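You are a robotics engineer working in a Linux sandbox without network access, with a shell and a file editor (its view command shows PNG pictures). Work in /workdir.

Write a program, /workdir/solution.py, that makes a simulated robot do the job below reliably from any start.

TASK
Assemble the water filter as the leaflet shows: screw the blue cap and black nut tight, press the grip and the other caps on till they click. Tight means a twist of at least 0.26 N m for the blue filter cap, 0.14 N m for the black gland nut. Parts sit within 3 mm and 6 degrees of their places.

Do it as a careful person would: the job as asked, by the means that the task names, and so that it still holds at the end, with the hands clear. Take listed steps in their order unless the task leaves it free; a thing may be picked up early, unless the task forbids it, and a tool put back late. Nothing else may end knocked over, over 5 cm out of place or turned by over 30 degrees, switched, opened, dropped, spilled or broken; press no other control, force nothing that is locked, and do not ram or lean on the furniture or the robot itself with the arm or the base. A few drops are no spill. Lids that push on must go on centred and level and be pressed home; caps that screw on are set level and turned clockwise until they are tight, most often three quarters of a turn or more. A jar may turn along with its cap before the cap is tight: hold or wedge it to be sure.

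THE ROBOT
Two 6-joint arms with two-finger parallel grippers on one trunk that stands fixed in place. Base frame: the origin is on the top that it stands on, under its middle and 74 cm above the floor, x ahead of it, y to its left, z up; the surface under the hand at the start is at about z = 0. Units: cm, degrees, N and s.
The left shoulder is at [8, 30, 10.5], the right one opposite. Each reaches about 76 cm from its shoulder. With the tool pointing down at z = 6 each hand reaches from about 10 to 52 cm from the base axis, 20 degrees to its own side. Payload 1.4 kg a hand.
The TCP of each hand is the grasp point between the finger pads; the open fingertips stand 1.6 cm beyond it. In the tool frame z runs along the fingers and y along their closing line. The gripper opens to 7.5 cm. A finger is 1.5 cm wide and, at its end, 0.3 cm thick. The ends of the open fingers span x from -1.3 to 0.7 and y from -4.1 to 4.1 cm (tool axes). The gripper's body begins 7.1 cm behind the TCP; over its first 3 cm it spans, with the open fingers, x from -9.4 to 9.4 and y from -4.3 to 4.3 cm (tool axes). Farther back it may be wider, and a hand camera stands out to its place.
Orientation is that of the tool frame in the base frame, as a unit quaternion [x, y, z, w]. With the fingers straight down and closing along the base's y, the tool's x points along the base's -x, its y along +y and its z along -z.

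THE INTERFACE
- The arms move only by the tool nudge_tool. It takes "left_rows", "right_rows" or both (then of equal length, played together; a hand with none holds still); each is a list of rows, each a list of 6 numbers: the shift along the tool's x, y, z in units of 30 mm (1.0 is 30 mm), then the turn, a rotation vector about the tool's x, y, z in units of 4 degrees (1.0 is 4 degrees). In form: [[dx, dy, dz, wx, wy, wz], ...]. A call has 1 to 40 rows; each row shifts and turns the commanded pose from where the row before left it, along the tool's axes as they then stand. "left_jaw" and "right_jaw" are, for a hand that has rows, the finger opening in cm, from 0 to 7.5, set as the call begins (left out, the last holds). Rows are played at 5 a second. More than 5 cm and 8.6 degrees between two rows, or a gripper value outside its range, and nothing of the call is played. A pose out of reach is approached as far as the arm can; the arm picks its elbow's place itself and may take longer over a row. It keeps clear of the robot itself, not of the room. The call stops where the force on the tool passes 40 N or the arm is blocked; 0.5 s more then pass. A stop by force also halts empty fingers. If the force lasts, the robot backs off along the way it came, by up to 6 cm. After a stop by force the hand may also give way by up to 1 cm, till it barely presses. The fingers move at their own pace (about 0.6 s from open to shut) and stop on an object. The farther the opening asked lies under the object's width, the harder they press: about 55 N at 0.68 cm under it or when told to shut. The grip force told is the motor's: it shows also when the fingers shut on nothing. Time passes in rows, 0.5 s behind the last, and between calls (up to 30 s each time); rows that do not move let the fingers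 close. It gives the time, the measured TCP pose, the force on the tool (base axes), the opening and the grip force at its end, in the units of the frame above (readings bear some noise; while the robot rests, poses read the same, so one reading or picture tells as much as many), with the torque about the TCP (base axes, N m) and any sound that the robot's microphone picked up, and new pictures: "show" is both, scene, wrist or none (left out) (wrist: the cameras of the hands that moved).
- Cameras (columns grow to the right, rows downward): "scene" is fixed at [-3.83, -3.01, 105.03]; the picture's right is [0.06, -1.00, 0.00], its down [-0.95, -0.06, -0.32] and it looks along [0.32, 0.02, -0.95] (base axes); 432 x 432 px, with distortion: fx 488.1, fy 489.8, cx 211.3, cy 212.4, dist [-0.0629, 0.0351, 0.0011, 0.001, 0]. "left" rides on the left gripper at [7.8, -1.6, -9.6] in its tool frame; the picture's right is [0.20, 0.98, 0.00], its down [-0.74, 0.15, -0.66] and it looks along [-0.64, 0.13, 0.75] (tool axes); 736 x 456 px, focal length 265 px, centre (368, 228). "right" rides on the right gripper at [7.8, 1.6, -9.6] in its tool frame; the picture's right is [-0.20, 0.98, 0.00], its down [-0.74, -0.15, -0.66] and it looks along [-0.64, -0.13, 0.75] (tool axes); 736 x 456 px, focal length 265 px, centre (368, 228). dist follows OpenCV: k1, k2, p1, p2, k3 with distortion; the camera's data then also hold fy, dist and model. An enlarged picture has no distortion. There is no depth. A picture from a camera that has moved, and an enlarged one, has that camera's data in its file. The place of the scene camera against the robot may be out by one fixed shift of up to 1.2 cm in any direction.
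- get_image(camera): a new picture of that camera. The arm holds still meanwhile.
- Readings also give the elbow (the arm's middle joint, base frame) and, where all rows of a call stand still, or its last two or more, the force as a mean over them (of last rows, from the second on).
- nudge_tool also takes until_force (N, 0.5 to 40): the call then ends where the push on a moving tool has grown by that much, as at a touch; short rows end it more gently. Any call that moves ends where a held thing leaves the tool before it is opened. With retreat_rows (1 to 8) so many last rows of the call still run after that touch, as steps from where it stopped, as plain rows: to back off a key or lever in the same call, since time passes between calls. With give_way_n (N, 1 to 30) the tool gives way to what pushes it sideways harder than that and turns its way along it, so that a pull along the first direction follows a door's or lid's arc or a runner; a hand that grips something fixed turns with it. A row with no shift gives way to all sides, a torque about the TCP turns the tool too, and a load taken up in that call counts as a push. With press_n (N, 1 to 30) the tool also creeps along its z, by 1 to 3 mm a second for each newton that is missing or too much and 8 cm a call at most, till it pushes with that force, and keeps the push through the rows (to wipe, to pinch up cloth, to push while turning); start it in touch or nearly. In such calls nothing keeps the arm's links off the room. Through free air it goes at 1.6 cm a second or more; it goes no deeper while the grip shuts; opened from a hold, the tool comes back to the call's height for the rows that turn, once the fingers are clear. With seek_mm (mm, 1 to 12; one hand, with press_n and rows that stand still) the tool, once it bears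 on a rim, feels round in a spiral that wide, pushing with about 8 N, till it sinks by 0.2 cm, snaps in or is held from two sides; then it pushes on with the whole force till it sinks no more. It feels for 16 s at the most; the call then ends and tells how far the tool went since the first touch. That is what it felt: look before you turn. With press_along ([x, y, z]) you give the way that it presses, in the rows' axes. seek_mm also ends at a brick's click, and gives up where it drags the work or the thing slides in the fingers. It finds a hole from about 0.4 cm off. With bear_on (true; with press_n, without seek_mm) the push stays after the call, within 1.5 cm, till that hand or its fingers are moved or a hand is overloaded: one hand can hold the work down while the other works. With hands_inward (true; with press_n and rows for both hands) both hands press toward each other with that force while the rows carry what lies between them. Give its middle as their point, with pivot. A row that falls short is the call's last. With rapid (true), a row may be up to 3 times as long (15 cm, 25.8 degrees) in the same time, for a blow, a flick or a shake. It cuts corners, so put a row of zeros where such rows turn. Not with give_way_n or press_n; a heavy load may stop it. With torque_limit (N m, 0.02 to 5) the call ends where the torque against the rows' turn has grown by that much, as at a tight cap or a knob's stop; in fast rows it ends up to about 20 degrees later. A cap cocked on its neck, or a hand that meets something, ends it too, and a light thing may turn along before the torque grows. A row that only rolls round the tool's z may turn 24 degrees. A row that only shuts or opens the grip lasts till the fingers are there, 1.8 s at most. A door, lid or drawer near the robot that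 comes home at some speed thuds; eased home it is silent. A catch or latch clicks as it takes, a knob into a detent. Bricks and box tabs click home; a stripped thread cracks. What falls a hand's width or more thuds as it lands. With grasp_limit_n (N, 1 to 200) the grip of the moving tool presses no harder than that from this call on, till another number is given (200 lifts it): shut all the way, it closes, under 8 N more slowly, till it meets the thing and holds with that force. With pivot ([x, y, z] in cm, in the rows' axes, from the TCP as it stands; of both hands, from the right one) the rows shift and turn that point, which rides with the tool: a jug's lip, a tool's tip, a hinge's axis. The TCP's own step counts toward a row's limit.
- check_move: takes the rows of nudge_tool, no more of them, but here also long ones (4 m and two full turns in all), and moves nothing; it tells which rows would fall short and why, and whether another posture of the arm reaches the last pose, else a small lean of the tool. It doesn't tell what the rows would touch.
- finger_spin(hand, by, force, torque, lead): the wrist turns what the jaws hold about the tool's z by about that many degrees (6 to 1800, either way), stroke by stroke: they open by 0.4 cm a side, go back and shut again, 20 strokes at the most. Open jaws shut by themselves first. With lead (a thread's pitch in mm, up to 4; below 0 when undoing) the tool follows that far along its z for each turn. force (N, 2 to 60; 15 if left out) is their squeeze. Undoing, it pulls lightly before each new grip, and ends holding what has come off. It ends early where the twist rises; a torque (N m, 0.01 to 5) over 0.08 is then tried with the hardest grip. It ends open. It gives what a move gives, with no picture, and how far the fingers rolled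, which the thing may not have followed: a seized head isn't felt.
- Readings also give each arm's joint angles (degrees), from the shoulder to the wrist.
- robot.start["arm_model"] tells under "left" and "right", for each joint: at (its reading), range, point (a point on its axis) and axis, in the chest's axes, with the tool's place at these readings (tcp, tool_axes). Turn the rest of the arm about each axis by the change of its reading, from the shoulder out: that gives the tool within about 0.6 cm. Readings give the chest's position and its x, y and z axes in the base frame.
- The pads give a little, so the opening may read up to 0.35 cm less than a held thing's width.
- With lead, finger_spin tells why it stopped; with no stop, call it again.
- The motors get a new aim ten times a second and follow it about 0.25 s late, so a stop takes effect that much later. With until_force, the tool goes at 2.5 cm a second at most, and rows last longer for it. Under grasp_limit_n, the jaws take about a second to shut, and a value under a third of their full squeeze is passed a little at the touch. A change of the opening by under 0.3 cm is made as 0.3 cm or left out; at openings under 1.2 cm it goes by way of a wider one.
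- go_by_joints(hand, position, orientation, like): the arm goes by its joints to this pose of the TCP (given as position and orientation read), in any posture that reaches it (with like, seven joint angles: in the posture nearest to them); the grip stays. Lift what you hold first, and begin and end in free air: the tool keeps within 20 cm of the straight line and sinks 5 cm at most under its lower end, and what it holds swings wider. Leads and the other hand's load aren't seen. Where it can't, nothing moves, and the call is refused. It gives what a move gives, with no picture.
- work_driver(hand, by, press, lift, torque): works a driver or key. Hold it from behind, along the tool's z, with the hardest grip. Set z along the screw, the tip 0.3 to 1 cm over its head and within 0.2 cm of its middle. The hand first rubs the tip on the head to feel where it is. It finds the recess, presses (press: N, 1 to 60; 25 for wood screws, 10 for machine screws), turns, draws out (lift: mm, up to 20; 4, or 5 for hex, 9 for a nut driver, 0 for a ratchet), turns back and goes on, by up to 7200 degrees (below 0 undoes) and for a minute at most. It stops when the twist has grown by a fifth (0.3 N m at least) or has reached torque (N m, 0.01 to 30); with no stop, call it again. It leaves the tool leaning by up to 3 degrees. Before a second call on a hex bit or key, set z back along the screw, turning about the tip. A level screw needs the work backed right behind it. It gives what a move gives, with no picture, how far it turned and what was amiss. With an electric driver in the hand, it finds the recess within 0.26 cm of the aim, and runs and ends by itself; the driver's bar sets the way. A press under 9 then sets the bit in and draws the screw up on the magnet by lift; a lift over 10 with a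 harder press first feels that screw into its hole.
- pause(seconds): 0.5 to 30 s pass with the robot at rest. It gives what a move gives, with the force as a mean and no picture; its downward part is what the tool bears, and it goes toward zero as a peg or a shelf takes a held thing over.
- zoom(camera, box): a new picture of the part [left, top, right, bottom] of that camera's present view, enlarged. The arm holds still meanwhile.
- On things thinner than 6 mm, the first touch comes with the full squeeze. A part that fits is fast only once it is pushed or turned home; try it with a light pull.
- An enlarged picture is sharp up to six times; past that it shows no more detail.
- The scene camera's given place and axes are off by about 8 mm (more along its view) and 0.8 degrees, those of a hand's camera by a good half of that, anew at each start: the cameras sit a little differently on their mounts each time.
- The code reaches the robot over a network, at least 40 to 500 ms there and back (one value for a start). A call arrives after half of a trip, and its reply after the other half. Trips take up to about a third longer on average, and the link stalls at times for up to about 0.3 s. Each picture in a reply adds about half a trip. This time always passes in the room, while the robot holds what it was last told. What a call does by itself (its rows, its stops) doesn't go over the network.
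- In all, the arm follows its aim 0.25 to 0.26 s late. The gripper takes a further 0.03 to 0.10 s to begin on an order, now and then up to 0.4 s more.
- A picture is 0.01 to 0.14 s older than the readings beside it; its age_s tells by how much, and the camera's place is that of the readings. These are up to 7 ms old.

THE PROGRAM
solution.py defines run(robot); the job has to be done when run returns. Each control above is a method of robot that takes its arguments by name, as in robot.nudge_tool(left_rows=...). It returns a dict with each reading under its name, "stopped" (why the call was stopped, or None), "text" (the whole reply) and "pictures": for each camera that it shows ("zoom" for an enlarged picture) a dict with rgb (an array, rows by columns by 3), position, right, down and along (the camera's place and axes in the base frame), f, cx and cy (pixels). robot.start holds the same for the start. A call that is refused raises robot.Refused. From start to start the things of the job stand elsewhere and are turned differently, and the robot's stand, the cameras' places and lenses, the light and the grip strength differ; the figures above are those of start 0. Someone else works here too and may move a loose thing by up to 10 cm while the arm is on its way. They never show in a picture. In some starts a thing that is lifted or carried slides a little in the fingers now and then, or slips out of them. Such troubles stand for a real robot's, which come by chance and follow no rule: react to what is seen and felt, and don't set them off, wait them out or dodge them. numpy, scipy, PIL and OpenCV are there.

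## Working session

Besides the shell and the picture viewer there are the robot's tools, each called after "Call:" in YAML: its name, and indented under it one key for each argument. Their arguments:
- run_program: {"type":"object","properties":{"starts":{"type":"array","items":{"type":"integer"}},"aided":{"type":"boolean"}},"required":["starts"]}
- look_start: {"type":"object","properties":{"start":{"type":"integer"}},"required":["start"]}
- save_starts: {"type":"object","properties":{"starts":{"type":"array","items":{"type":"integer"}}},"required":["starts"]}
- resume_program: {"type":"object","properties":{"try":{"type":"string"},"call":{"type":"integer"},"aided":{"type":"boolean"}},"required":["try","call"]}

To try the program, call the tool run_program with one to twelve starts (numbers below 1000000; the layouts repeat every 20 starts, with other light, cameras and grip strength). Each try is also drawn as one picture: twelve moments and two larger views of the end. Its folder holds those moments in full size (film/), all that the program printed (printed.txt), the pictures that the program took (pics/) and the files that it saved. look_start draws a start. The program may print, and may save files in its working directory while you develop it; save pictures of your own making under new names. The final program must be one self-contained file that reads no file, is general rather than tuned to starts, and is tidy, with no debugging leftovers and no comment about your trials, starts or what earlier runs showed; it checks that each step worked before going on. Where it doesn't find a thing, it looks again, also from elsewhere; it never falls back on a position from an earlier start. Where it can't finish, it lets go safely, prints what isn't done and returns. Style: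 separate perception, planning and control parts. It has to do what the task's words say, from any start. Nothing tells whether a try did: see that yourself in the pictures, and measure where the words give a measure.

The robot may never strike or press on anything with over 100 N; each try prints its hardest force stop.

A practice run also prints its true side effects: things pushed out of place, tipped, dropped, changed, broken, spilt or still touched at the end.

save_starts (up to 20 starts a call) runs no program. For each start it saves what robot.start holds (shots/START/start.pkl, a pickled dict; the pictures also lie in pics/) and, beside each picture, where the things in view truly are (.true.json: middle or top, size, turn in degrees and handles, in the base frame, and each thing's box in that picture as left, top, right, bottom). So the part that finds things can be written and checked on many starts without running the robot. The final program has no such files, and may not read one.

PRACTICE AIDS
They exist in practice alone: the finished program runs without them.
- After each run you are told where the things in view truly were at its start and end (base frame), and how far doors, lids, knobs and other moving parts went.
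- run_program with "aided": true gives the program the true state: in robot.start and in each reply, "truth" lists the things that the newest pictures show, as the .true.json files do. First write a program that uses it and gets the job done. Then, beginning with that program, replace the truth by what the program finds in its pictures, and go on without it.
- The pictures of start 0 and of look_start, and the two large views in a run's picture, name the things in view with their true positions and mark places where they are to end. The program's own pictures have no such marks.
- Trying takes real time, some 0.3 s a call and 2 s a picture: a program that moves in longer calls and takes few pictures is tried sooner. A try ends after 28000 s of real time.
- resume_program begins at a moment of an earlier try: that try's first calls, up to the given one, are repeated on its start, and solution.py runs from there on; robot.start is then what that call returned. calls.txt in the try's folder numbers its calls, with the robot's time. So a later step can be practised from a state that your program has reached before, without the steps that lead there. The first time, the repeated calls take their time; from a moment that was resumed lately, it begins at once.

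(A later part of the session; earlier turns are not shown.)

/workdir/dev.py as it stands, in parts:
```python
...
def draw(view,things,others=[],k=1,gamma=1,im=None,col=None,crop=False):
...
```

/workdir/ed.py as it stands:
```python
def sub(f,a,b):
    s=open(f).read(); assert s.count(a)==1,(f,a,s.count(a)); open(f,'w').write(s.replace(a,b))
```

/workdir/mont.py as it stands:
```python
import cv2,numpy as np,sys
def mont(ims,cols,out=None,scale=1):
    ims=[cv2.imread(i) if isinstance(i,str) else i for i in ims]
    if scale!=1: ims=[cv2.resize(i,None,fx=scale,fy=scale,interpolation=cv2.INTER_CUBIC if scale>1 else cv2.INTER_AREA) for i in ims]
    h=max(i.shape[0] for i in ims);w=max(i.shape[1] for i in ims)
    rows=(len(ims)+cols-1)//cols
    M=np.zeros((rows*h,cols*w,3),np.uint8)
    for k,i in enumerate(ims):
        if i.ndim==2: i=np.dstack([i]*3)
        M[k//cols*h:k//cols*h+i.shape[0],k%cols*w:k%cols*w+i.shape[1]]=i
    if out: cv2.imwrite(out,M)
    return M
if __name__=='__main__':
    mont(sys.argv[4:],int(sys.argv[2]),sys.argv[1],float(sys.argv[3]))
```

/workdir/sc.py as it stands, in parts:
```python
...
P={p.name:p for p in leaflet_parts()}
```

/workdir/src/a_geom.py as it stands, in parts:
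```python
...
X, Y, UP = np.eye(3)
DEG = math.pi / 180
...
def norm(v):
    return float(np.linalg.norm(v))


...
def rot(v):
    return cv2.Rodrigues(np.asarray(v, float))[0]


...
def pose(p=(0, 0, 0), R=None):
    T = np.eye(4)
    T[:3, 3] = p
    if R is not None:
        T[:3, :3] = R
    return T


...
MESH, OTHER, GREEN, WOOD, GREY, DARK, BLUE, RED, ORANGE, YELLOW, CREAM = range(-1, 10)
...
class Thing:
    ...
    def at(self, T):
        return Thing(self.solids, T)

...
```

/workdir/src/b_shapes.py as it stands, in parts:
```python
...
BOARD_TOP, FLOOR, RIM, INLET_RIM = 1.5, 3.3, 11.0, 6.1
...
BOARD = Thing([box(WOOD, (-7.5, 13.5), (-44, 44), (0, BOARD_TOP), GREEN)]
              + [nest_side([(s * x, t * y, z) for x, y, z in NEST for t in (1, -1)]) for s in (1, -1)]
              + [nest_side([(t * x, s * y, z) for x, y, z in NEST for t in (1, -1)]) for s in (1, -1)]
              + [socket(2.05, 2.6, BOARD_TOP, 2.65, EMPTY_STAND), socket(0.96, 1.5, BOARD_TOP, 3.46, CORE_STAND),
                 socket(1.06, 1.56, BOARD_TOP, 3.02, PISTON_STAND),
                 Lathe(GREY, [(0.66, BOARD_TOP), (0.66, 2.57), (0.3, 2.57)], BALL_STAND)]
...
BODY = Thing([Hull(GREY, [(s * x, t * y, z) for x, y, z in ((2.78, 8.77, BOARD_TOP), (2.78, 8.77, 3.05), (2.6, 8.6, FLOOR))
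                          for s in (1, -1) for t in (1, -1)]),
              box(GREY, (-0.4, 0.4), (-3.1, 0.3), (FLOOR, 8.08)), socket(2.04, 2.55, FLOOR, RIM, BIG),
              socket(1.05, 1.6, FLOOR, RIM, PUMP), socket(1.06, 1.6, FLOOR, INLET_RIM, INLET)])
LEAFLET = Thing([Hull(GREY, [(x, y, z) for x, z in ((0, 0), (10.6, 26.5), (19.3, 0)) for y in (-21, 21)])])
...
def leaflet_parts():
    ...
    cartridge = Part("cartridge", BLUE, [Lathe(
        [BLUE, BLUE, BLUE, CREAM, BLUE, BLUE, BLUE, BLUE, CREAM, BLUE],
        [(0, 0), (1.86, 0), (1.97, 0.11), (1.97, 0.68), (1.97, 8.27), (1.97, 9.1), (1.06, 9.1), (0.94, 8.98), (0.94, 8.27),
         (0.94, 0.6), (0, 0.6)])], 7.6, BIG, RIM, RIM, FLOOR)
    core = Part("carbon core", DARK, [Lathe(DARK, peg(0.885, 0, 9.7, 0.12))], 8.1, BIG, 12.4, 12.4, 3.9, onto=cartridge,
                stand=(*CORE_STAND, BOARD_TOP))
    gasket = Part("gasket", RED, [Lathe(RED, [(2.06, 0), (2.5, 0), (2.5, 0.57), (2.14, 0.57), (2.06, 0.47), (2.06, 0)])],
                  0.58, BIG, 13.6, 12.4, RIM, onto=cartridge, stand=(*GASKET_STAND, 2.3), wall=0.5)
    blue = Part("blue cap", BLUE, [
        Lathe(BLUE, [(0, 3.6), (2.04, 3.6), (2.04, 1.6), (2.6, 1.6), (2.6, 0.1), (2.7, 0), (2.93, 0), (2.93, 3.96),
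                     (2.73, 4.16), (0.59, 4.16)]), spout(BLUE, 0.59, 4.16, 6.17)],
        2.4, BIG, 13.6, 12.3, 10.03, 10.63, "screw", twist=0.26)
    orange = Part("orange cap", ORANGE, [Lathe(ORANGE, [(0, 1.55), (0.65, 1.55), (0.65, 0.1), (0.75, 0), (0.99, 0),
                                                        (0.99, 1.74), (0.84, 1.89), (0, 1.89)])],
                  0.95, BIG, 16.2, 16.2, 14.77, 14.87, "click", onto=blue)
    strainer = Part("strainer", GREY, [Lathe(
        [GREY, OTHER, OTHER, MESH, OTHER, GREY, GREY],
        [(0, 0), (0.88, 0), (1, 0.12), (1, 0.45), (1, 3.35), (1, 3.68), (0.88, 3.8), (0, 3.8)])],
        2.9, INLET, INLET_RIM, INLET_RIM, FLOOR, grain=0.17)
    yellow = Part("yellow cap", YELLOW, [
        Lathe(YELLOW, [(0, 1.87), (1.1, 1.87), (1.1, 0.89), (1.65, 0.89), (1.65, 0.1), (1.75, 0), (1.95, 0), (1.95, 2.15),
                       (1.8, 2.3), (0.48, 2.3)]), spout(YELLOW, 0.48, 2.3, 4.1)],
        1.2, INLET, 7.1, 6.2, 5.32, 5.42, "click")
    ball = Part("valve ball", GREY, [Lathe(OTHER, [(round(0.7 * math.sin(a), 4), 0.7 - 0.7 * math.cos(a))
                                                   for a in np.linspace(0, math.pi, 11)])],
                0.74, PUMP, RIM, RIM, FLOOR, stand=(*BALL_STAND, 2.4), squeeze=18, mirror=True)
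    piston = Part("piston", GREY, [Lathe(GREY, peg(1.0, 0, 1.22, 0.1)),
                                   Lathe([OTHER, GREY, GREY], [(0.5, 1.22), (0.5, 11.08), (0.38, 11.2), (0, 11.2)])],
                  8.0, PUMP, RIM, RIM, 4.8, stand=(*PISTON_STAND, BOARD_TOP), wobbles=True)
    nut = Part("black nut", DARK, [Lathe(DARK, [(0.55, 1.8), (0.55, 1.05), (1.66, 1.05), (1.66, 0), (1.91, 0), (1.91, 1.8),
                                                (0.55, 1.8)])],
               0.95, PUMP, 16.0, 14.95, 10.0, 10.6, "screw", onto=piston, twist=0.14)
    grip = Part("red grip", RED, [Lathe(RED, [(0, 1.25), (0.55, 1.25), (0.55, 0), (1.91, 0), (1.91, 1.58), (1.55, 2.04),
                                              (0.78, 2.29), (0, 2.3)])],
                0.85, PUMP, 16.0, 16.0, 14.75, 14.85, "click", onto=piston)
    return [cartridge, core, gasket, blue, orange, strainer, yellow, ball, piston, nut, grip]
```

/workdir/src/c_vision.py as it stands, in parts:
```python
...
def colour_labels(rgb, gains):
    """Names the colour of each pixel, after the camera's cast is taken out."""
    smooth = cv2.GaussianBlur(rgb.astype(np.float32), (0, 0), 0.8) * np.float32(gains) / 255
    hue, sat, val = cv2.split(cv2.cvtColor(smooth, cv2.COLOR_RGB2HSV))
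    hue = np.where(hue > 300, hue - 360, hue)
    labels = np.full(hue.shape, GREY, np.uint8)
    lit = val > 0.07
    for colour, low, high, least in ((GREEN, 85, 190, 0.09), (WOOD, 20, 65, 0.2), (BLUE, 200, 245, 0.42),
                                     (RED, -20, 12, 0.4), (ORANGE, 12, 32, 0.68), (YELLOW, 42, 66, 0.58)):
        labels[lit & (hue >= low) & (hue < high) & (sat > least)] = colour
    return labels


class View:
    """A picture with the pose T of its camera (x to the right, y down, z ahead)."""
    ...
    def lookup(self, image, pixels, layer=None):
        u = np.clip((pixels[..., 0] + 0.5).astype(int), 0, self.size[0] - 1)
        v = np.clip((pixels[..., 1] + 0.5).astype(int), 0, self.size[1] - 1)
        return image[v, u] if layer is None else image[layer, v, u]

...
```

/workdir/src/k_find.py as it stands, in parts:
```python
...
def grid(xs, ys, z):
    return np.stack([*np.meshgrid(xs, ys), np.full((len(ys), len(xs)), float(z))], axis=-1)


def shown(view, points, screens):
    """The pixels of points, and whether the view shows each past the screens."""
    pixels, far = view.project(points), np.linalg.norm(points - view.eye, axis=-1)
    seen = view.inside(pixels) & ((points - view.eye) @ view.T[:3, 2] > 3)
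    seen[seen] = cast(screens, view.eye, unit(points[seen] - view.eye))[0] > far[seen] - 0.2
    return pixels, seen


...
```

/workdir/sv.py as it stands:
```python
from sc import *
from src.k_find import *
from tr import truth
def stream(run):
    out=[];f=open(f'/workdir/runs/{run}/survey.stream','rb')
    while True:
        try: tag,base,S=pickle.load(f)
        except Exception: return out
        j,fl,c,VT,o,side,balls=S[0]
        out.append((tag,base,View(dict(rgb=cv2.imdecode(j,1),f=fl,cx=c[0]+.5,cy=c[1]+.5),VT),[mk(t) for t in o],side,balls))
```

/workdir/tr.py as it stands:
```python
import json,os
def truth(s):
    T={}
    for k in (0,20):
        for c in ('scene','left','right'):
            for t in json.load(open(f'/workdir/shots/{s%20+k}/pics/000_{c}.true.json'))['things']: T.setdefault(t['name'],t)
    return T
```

View /workdir/v/a.png

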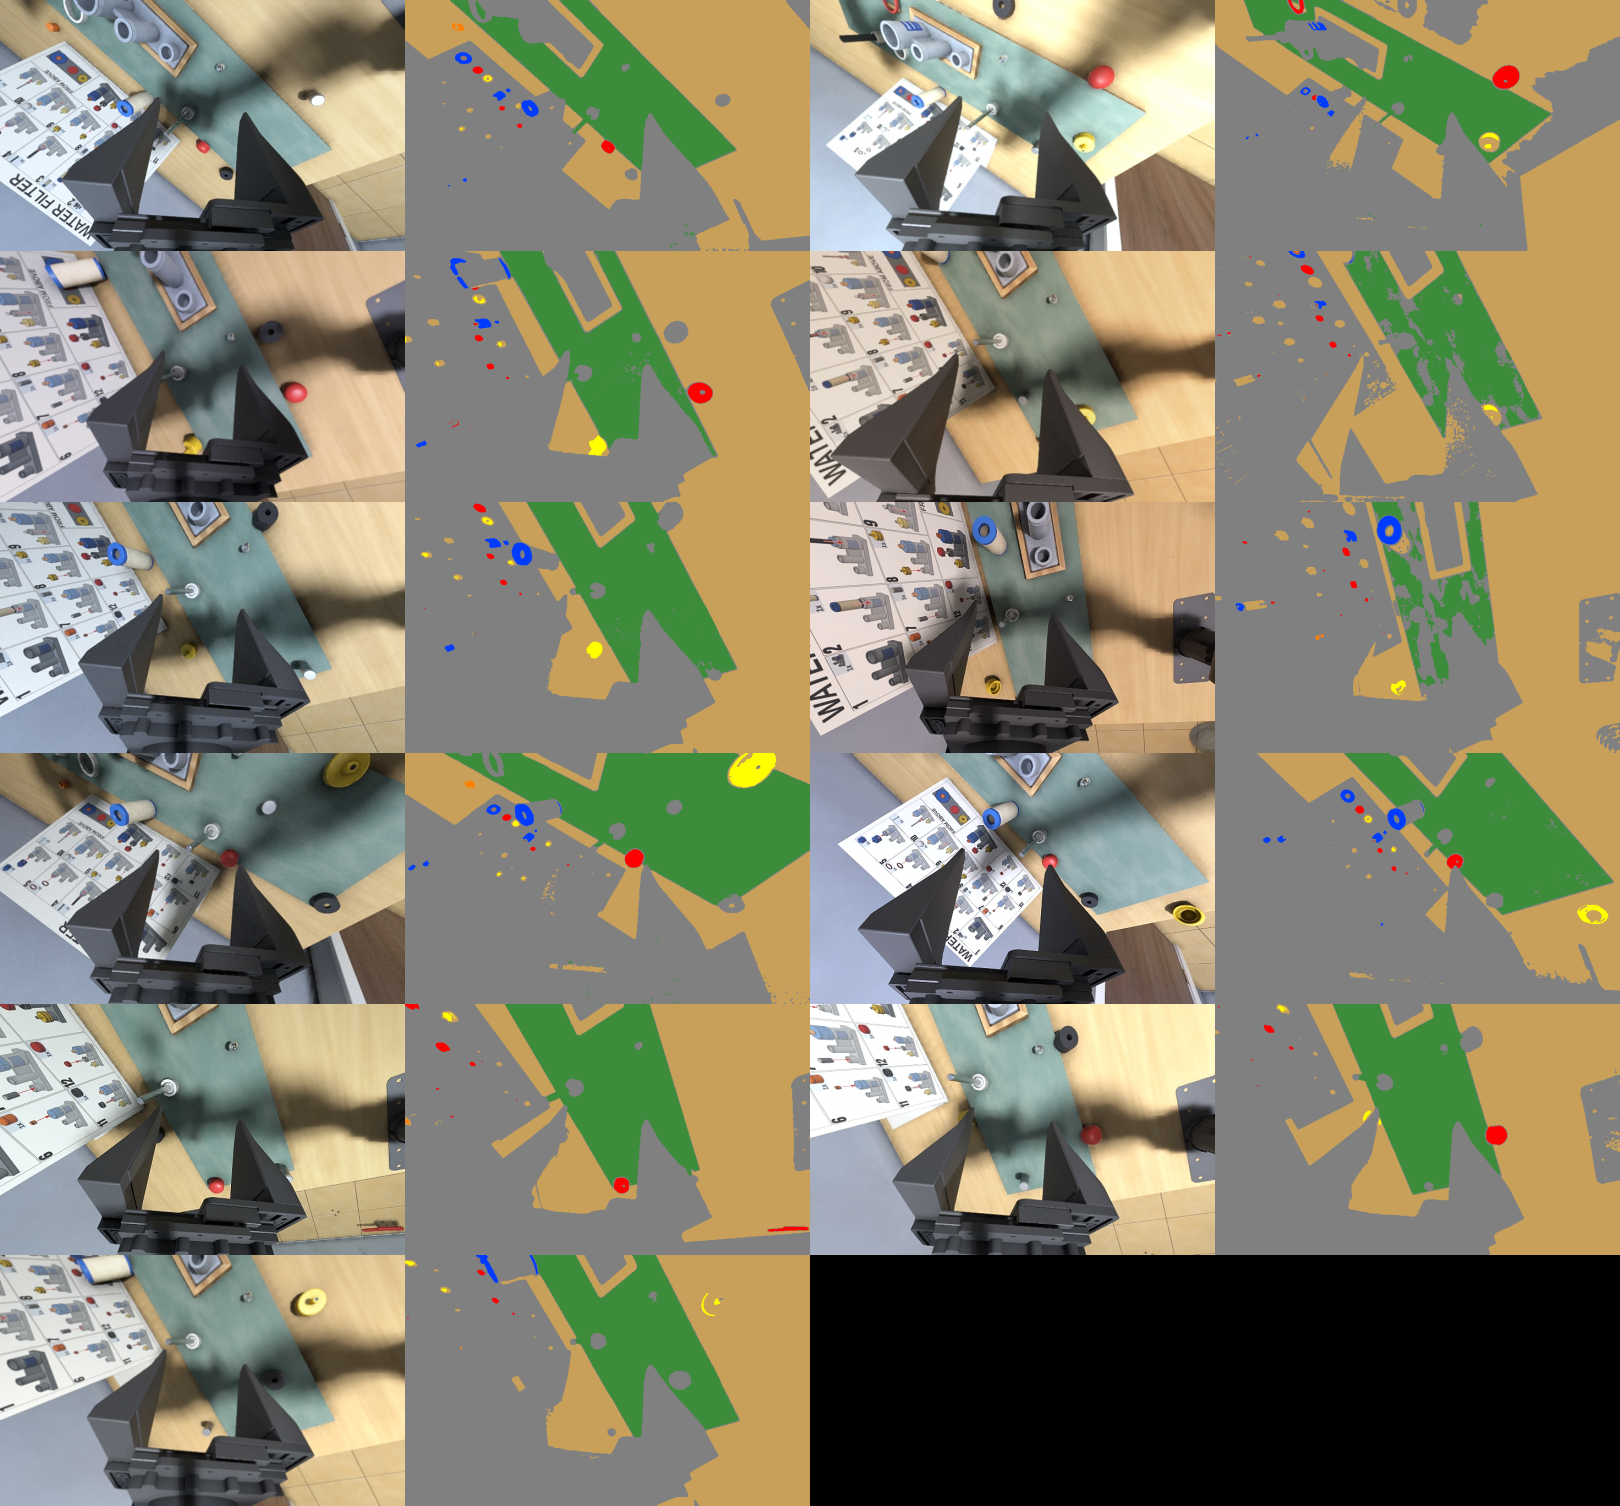

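```bash
cd /workdir && cat >> sv.py <<'E'
RUNS=sorted(r.split('/')[-1] for r in glob.glob('/workdir/runs/02[12]_start1??'))
def true_parts(r):
    T=truth(int(r.split('start')[1])); b=np.array(T['filter pump body']['centre'])*[1,1,0]; out={}
    for p in P.values():
        t=[t for n,t in T.items() if p.name.split()[0 if 'cap' in p.name else -1] in n.split()]
        if t: out[p.name]=(np.array(t[0]['centre'])-b,t[0]['tilt'])
    lf=T.get('water filter leaflet')
    return out,(None if lf is None else pose([*(lf['centre']-b)[:2],0],rot(UP*(lf['yaw']+90)*DEG))@pose([-9.65,0,0]))
def balanced(r):
    S=stream(r); g={}
    for tag,base,v,o,side,balls in S:
        if tag=='survey' and side not in g:
            px,seen=shown(v,grid(np.arange(-6,13,1.),np.arange(-42,43,1.),BOARD_TOP).reshape(-1,3),[BOARD,BODY]+o)
            if seen.sum()>50:
                c=v.lookup(v.rgb,px[seen])+1.; g[side]=np.array([.84,1,.98])/np.median(c/c[:,1:2],axis=0)
    return [(tag,base,View(dict(rgb=v.rgb,f=v.f,cx=v.centre[0]+.5,cy=v.centre[1]+.5),v.T,g[side]),o,side,balls) for tag,base,v,o,side,balls in S]
E
cat > t14.py <<'E'
from sv import *
import collections
D=collections.defaultdict(list)
for r in RUNS:
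    TP,lf=true_parts(r)
    for tag,base,v,o,side,balls in balanced(r):
        if tag!='survey': continue
        pts=grid(np.arange(-20,-9,2.),np.arange(-42,43,3.),0).reshape(-1,3)
        px,seen=shown(v,pts,[BOARD,BODY]+o); D['wood']+=list(v.lookup(v.rgb,px[seen])*v.gains)
        pts=grid(np.arange(-6,13,3.),np.arange(-42,43,3.),1.5).reshape(-1,3)
        px,seen=shown(v,pts,[BOARD,BODY]+o); D['green']+=list(v.lookup(v.rgb,px[seen])*v.gains)
        for n in ('blue cap','orange cap','yellow cap','black nut','red grip','strainer'):
            if n in TP:
                c=TP[n][0]+UP*(1.9 if n=='strainer' else 0); pts=c+np.random.uniform(-1,1,(60,3))*P[n].radius*.4*[1,1,0]
                px,seen=shown(v,pts,[BOARD,BODY]+o)
                if seen.all() and norm(c-v.eye)<55: D[n]+=list(v.lookup(v.rgb,px)*v.gains)
col={'wood':(60,130,190),'green':(0,160,0),'blue cap':(255,0,0),'orange cap':(0,100,255),'yellow cap':(0,220,220),'black nut':(0,0,0),'red grip':(0,0,255),'strainer':(200,0,200)}
A=np.full((500,1500,3),255,np.uint8);B=A.copy();C=A.copy()
for n,c in D.items():
    h,s,v=cv2.cvtColor(np.float32(c)[None]/255,cv2.COLOR_RGB2HSV)[0].T; h=np.where(h>300,h-360,h)
    for a,b,d in zip(h,s,v):
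        cv2.circle(A,(int((a+60)*4),int(500-b*500)),1,col[n],-1)
        cv2.circle(B,(int(d*1200),int(500-b*500)),1,col[n],-1)
        if 0<a<75: cv2.circle(C,(int(d*1200),int(500-a*500/75)),1,col[n],-1)
for k in range(-60,300,20): cv2.putText(A,str(k),((k+60)*4,495),0,.4,(0,0,0))
for k in range(0,13): cv2.putText(B,str(k/10),(k*120,495),0,.4,(0,0,0))
for k in range(0,75,10): cv2.putText(C,str(k),(0,int(500-k*500/75)),0,.4,(0,0,0))
mont([A,B,C],1,'v/a.png')
E
python t14.py
```

```text
(no output)
```

View /workdir/v/a.png

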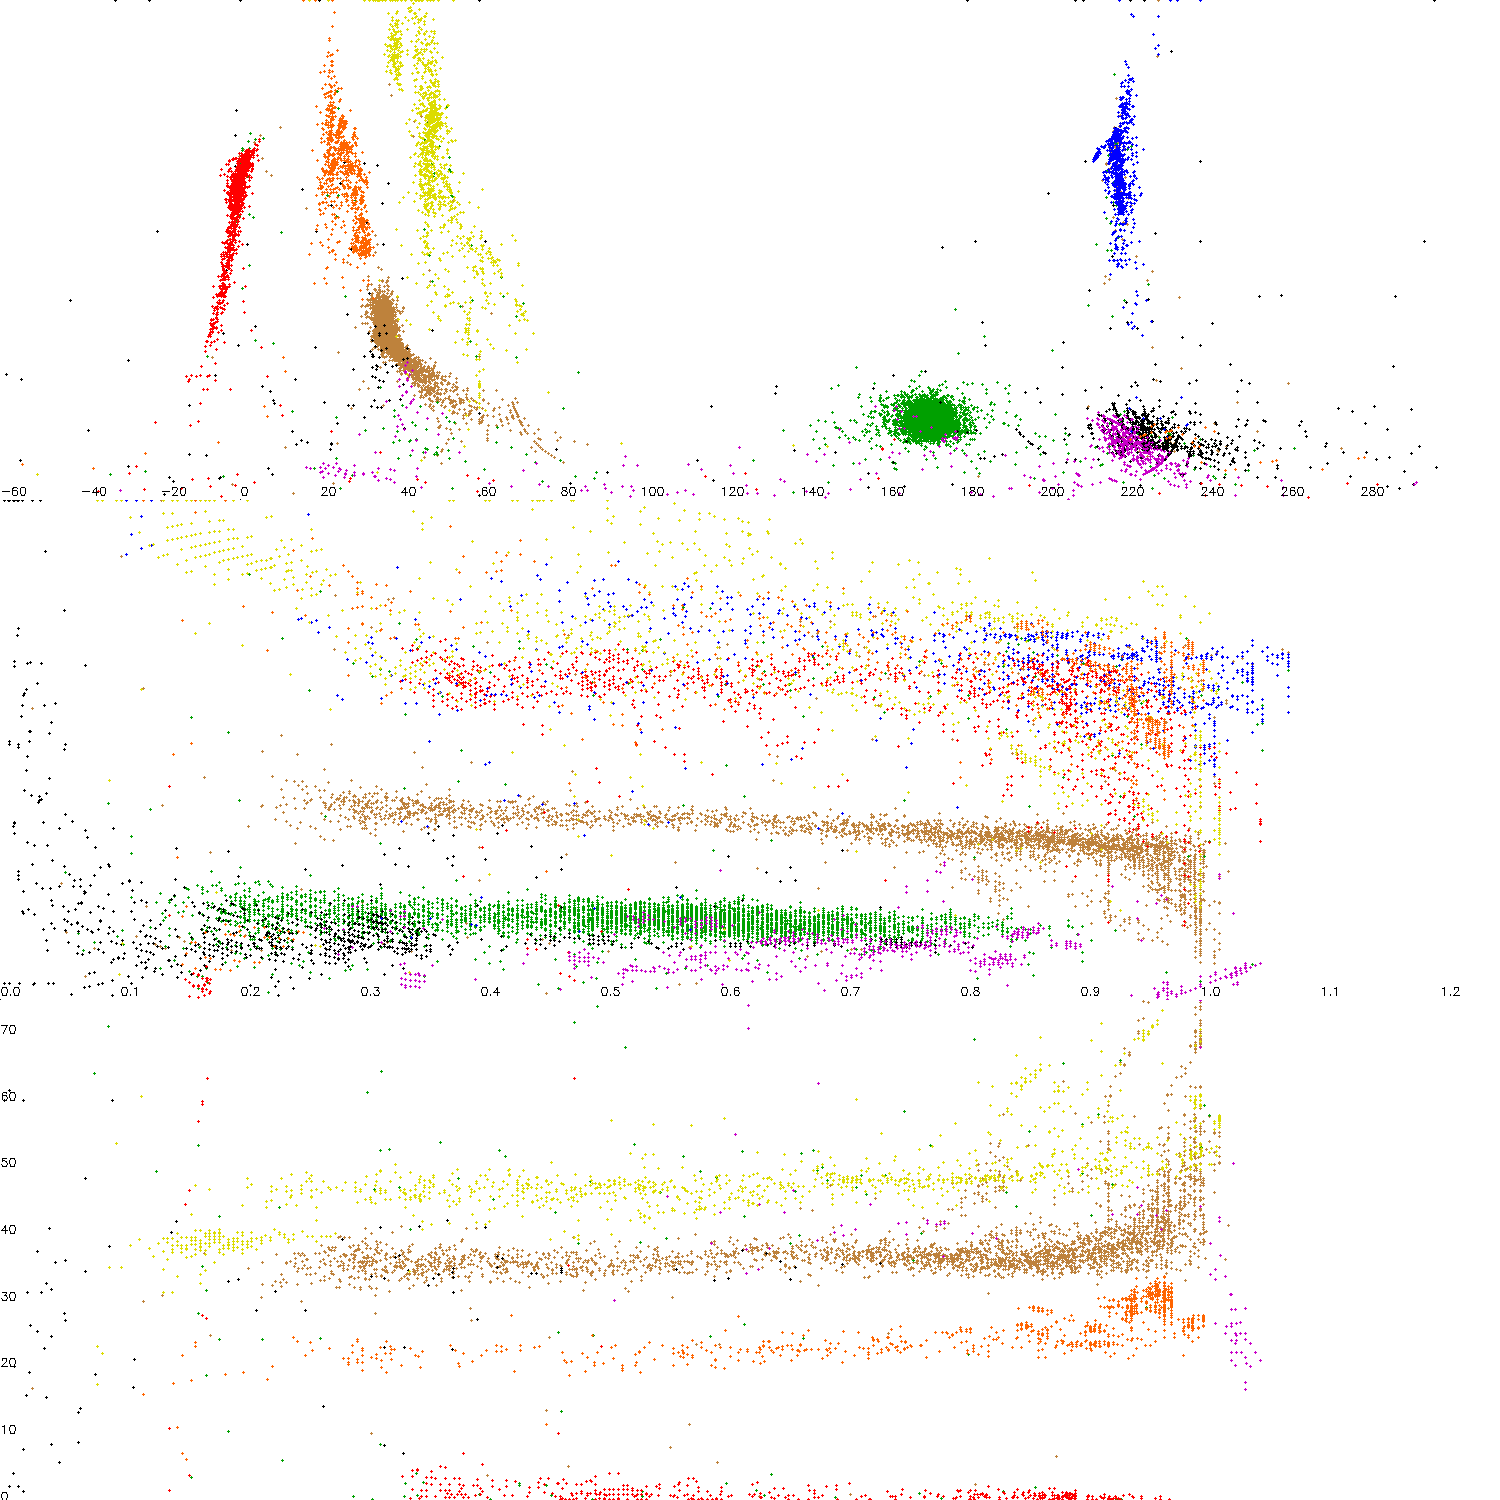

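```bash
cd /workdir && cp -r src bak/src_0150 && python - <<'E'
from ed import sub
sub('src/c_vision.py','''    for colour, low, high, least in ((GREEN, 85, 190, 0.09), (WOOD, 20, 65, 0.2), (BLUE, 200, 245, 0.42),
                                     (RED, -20, 12, 0.4), (ORANGE, 12, 32, 0.68), (YELLOW, 42, 66, 0.58)):
''','''    for colour, low, high, least in ((GREEN, 100, 195, 0.075), (WOOD, 18, 45, 0.18), (WOOD, 45, 85, 0.09),
                                     (BLUE, 200, 245, 0.38), (RED, -20, 11, 0.35), (ORANGE, 11, 33, 0.52),
                                     (YELLOW, 36, 51, 0.52), (YELLOW, 51, 72, 0.32)):
''')
E
cat > t13.py <<'E'
from sv import *
ims=[]
for r in RUNS:
    S=balanced(r)
    for v in [s[2] for s in S if s[0]=='survey'][1::6]: ims+=[v.rgb[:,:,::-1],PAL[v.labels]]
mont(ims[:32],4,'v/a.png',.55)
E
python t13.py
```

```text
(no output)
```

View /workdir/v/a.png

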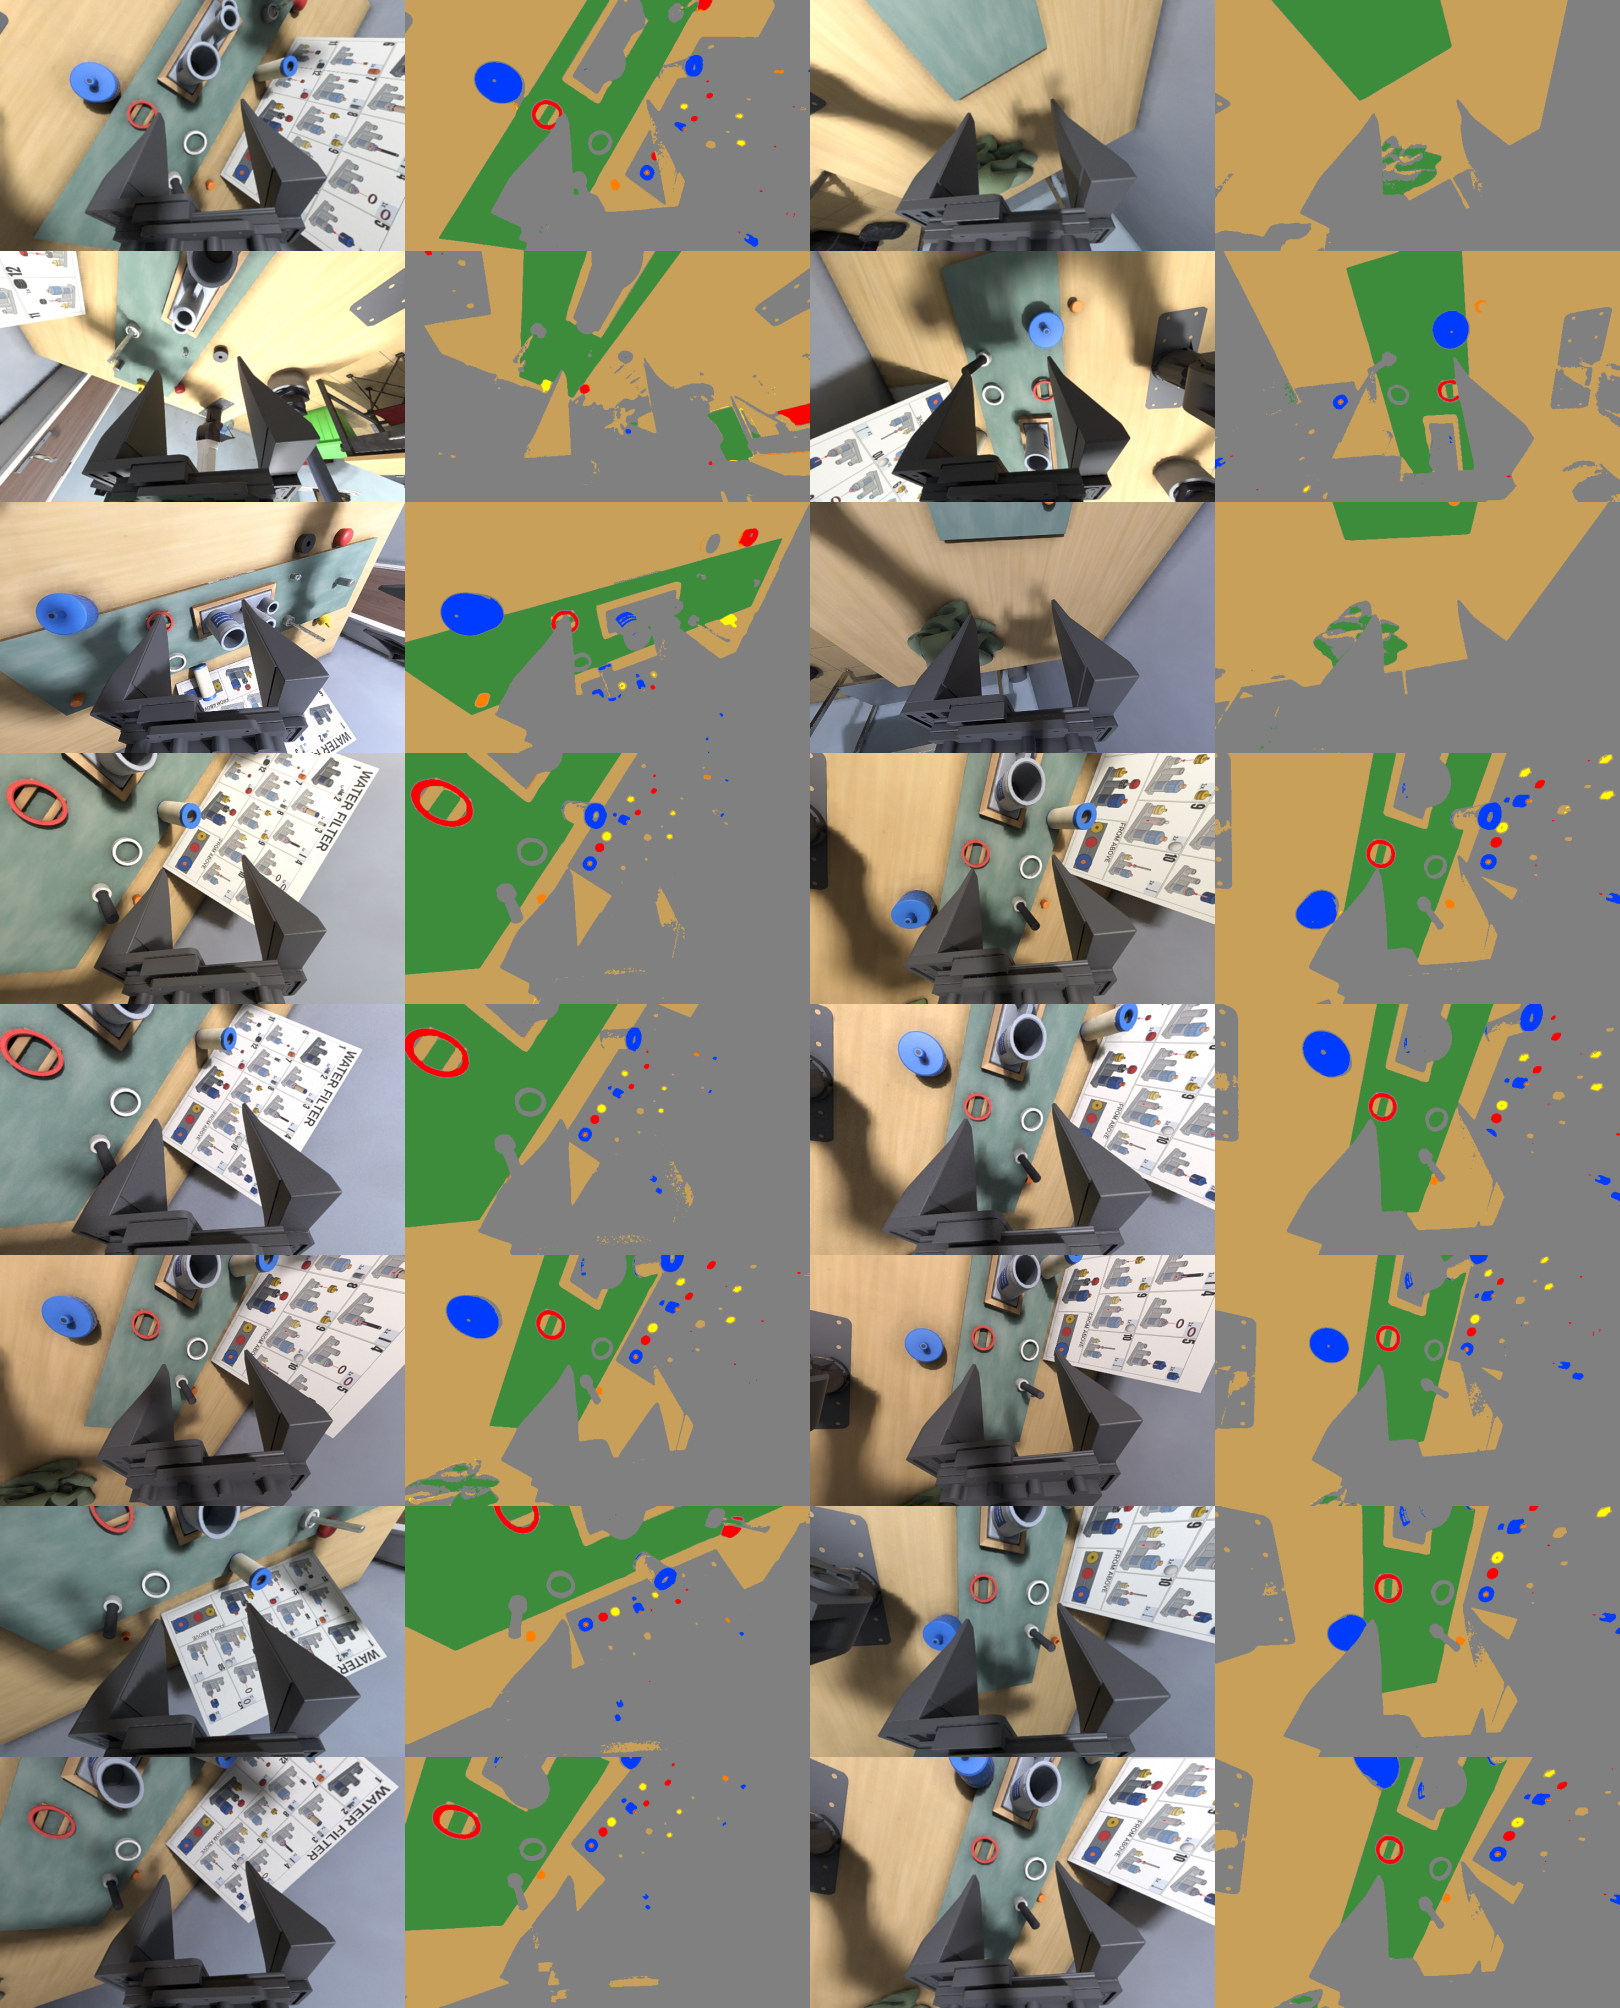

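```bash
cd /workdir && cat > t13.py <<'E'
from sv import *
ims=[]
for r in RUNS:
    TP,lf=true_parts(r)
    if lf is None: continue
    S=[s for s in balanced(r) if s[0]=='survey']
    for s in S[:2]: ims.append(draw(s[2],[LEAFLET.at(lf)],s[3]))
mont(ims[:12],3,'v/a.png',.8)
E
python t13.py
```

```text
(no output)
```

View /workdir/v/a.png

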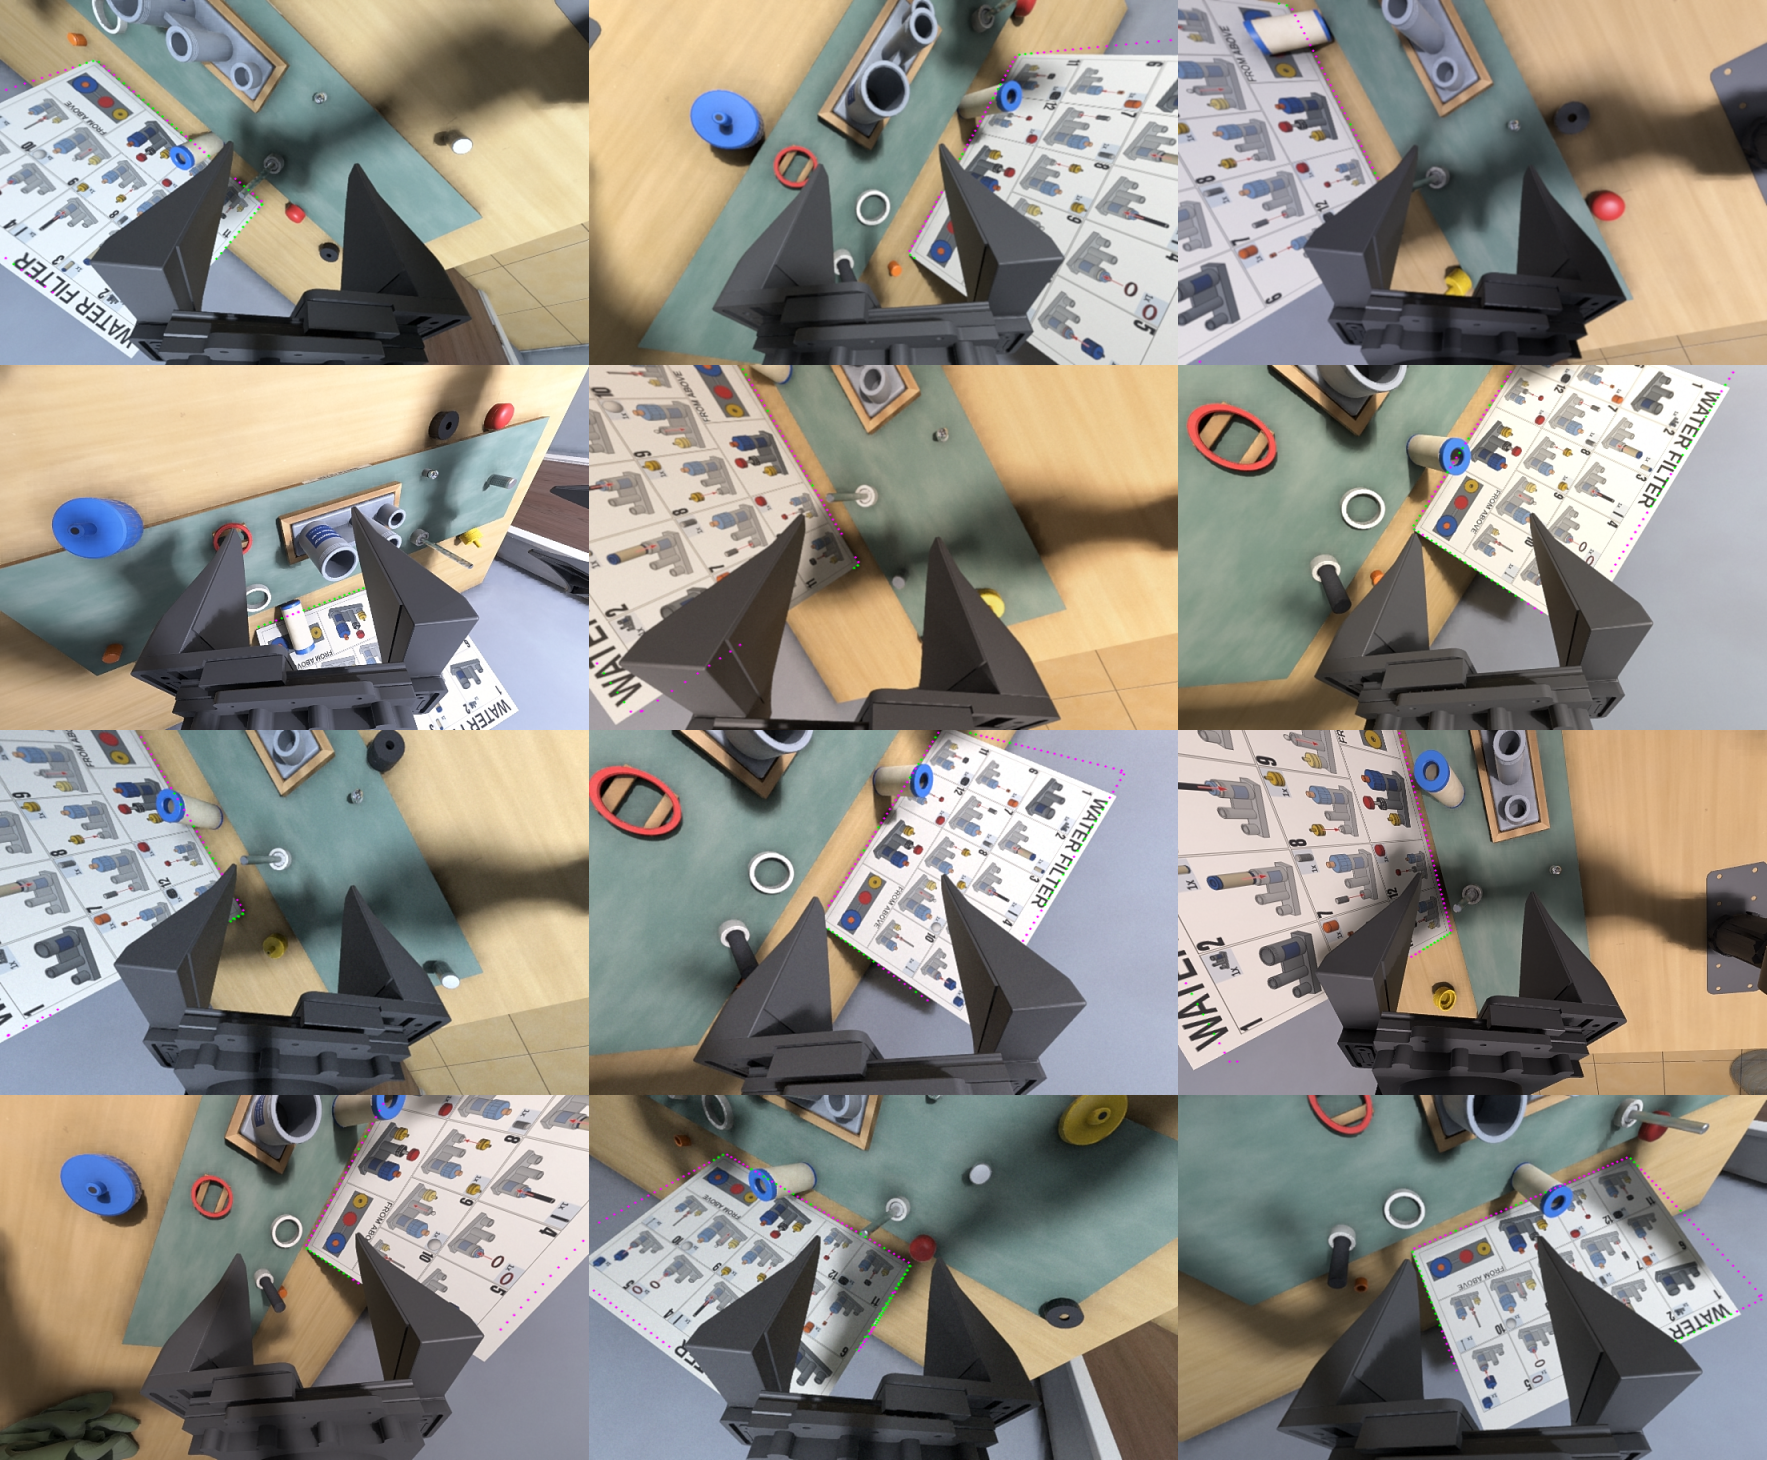

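```bash
cd /workdir && grep -H mount runs/022*/dbg.txt | cut -c1-150; head -20 runs/022_start104/dbg.txt | cut -c1-200; ls runs/022_start104/dbg | head -5; python mont.py v/a.png 2 1 runs/022_start104/dbg/0003_mount*.jpg runs/022_start104/dbg/0005_mount*.jpg
```

```text
runs/022_start104/dbg.txt:[3 2s]     mount left [ 0.3   2.08 -0.28] [-0.13 -0.06  0.  ] sup 0.11 50 sc 0.09
runs/022_start104/dbg.txt:[5 2s]     mount right [-0.4  -0.06  0.18] [ 0.6  -0.81 -0.18] sup 0.63 276 sc 0.37
runs/022_start106/dbg.txt:[3 2s]     mount left [ 0.35 -0.04  0.65] [-0.01 -0.1   0.06] sup 0.65 319 sc 0.6
runs/022_start106/dbg.txt:[5 2s]     mount right [ 0.38 -0.2  -0.68] [ 0.15 -0.12  0.02] sup 0.63 287 sc 0.52
runs/022_start107/dbg.txt:[3 2s]     mount left [-0.31  0.34  0.88] [-0.25 -0.4  -0.12] sup 0.6 291 sc 0.4
runs/022_start107/dbg.txt:[5 2s]     mount right [0.1  0.19 0.42] [ 0.24 -0.29  0.24] sup 0.64 284 sc 0.5
runs/022_start110/dbg.txt:[3 2s]     mount left [ 0.03 -0.38  0.05] [-0.39 -0.25  0.21] sup 0.68 297 sc 0.61
runs/022_start110/dbg.txt:[5 2s]     mount right [ 0.59  0.12 -0.86] [-0.13 -0.42  0.19] sup 0.63 279 sc 0.53
runs/022_start111/dbg.txt:[3 2s]     mount left [ 0.38 -0.53 -0.32] [-0.24 -0.51  0.71] sup 0.63 282 sc 0.47
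runs/022_start111/dbg.txt:[5 2s]     mount right [-0.39  0.15 -0.21] [-0.21 -0.54 -0.02] sup 0.65 260 sc 0.58
runs/022_start115/dbg.txt:[3 2s]     mount left [-0.46 -0.05  0.19] [-0.36 -0.23  0.08] sup 0.68 285 sc 0.58
runs/022_start115/dbg.txt:[5 2s]     mount right [-0.19  0.14  0.01] [ 0.25 -0.43 -0.07] sup 0.68 298 sc 0.44
runs/022_start116/dbg.txt:[3 2s]     mount left [-0.57  0.23  0.18] [-0.57 -0.29 -0.25] sup 0.67 278 sc 0.54
runs/022_start116/dbg.txt:[5 2s]     mount right [ 0.49 -0.27  0.2 ] [ 0.19 -0.58 -0.09] sup 0.64 291 sc 0.52
runs/022_start117/dbg.txt:[3 2s]     mount left [0.13 0.24 0.61] [-0.09 -0.71  0.09] sup 0.68 319 sc 0.52
runs/022_start117/dbg.txt:[5 2s]     mount right [0.17 0.07 0.32] [-0.23 -0.2  -0.21] sup 0.63 293 sc 0.53
runs/022_start21/dbg.txt:[3 2s]     mount left [-0.16 -0.27  0.21] [-0.46 -0.81  0.43] sup 0.67 292 sc 0.73
runs/022_start21/dbg.txt:[5 2s]     mount right [ 0.17  0.05 -0.4 ] [-0.12 -0.44 -0.03] sup 0.63 269 sc 0.54
runs/022_start21/dbg.txt:[136 247s]   ! nudge_tool {'stopped': 'stopped in row 23 (left hand): the torque grew by the amount asked; the commanded pose
runs/022_start25/dbg.txt:[3 2s]     mount left [-0.14  0.37  0.78] [ 0.5  -0.28  0.33] sup 0.66 311 sc 0.37
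runs/022_start25/dbg.txt:[5 2s]     mount right [-0.17 -0.27  0.04] [-0.09 -0.56 -0.26] sup 0.67 296 sc 0.5
runs/022_start25/dbg.txt:[152 245s]   ! nudge_tool {'stopped': 'stopped in row 23 (right hand): the torque grew by the amount asked; the commanded pos
runs/022_start61/dbg.txt:[3 2s]     mount left [ 0.36 -0.07 -0.31] [ 0.13 -0.5  -0.29] sup 0.66 294 sc 0.65
runs/022_start61/dbg.txt:[5 2s]     mount right [0.14 0.41 0.3 ] [-0.59 -0.17  0.07] sup 0.64 283 sc 0.57
runs/022_start65/dbg.txt:[3 2s]     mount left [-0.2   0.42 -0.01] [-0.45 -0.39 -0.16] sup 0.67 290 sc 0.5
runs/022_start65/dbg.txt:[5 2s]     mount right [-0.83  0.31  0.39] [-0.11 -0.39 -0.07] sup 0.65 268 sc 0.43
runs/022_start65/dbg.txt:[97 176s]   ! nudge_tool {'stopped': 'stopped in row 6 (right hand): the torque grew by the amount asked; the commanded pose 
runs/022_start65/dbg.txt:[109 187s]   ! nudge_tool {'stopped': 'stopped in row 3 (right hand): the torque grew by the amount asked; the commanded pose
[3 2s]     mount left [ 0.3   2.08 -0.28] [-0.13 -0.06  0.  ] sup 0.11 50 sc 0.09
[5 2s]     mount right [-0.4  -0.06  0.18] [ 0.6  -0.81 -0.18] sup 0.63 276 sc 0.37
[9 9s] board [ 36. -12.   0.] [ 0.  0. -6.]
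[9 9s] flips [np.float64(2.0648556655577837), np.float64(0.7166758889550366)]
[10 9s]     locate left [-0.91 -0.56  2.29] [-0.38 -1.23  7.67] sup 0.84 89 sc 1.12
[11 9s]     locate right [ 1.41  1.06 -0.44] [-1.02  4.73  4.44] sup 0.85 526 sc 0.96
[11 9s] BOARD [ 33.02 -11.69   0.  ] [33.8, -11.0, 6.3] [array([ 2.08,  1.01, -0.81, -0.03, -0.35, -1.6 ]), array([-3.15,  0.92, -0.51,  0.05, -1.12, -2.84])]
[13 15s]     locate left [ 0.71  0.16 -0.17] [-0.04 -0.59  0.15] sup 0.87 223 sc 1.04
[16 18s]     locate right [0.41 0.2  0.19] [ 0.58 -0.38 -0.47] sup 0.85 268 sc 1.13
[20 22s]     locate left [-0.22 -0.66 -0.34] [-0.37 -0.3  -0.08] sup 0.87 33 sc 1.46
[25 26s]     locate right [ 0.3   0.08 -0.11] [ 0.23  0.06 -0.17] sup 0.94 61 sc 1.72
[28 28s]     locate left [ 0.03 -0.29 -0.17] [-0.41 -0.43 -0.29] sup 0.76 55 sc 1.24
[32 31s]     locate right [0.07 0.15 0.13] [-0.39  0.11  0.06] sup 1.0 83 sc 1.67
[35 34s]     locate left [-0.61 -0.11 -0.05] [-0.27  0.01 -0.07] sup 0.5 231 sc 0.48
[38 37s]     locate right [-0.08  0.   -0.03] [-0.1  -0.09  0.08] sup 0.89 386 sc 1.12
0003_mount0.jpg
0003_mount1.jpg
0005_mount0.jpg
0005_mount1.jpg
0010_locate0.jpg
```

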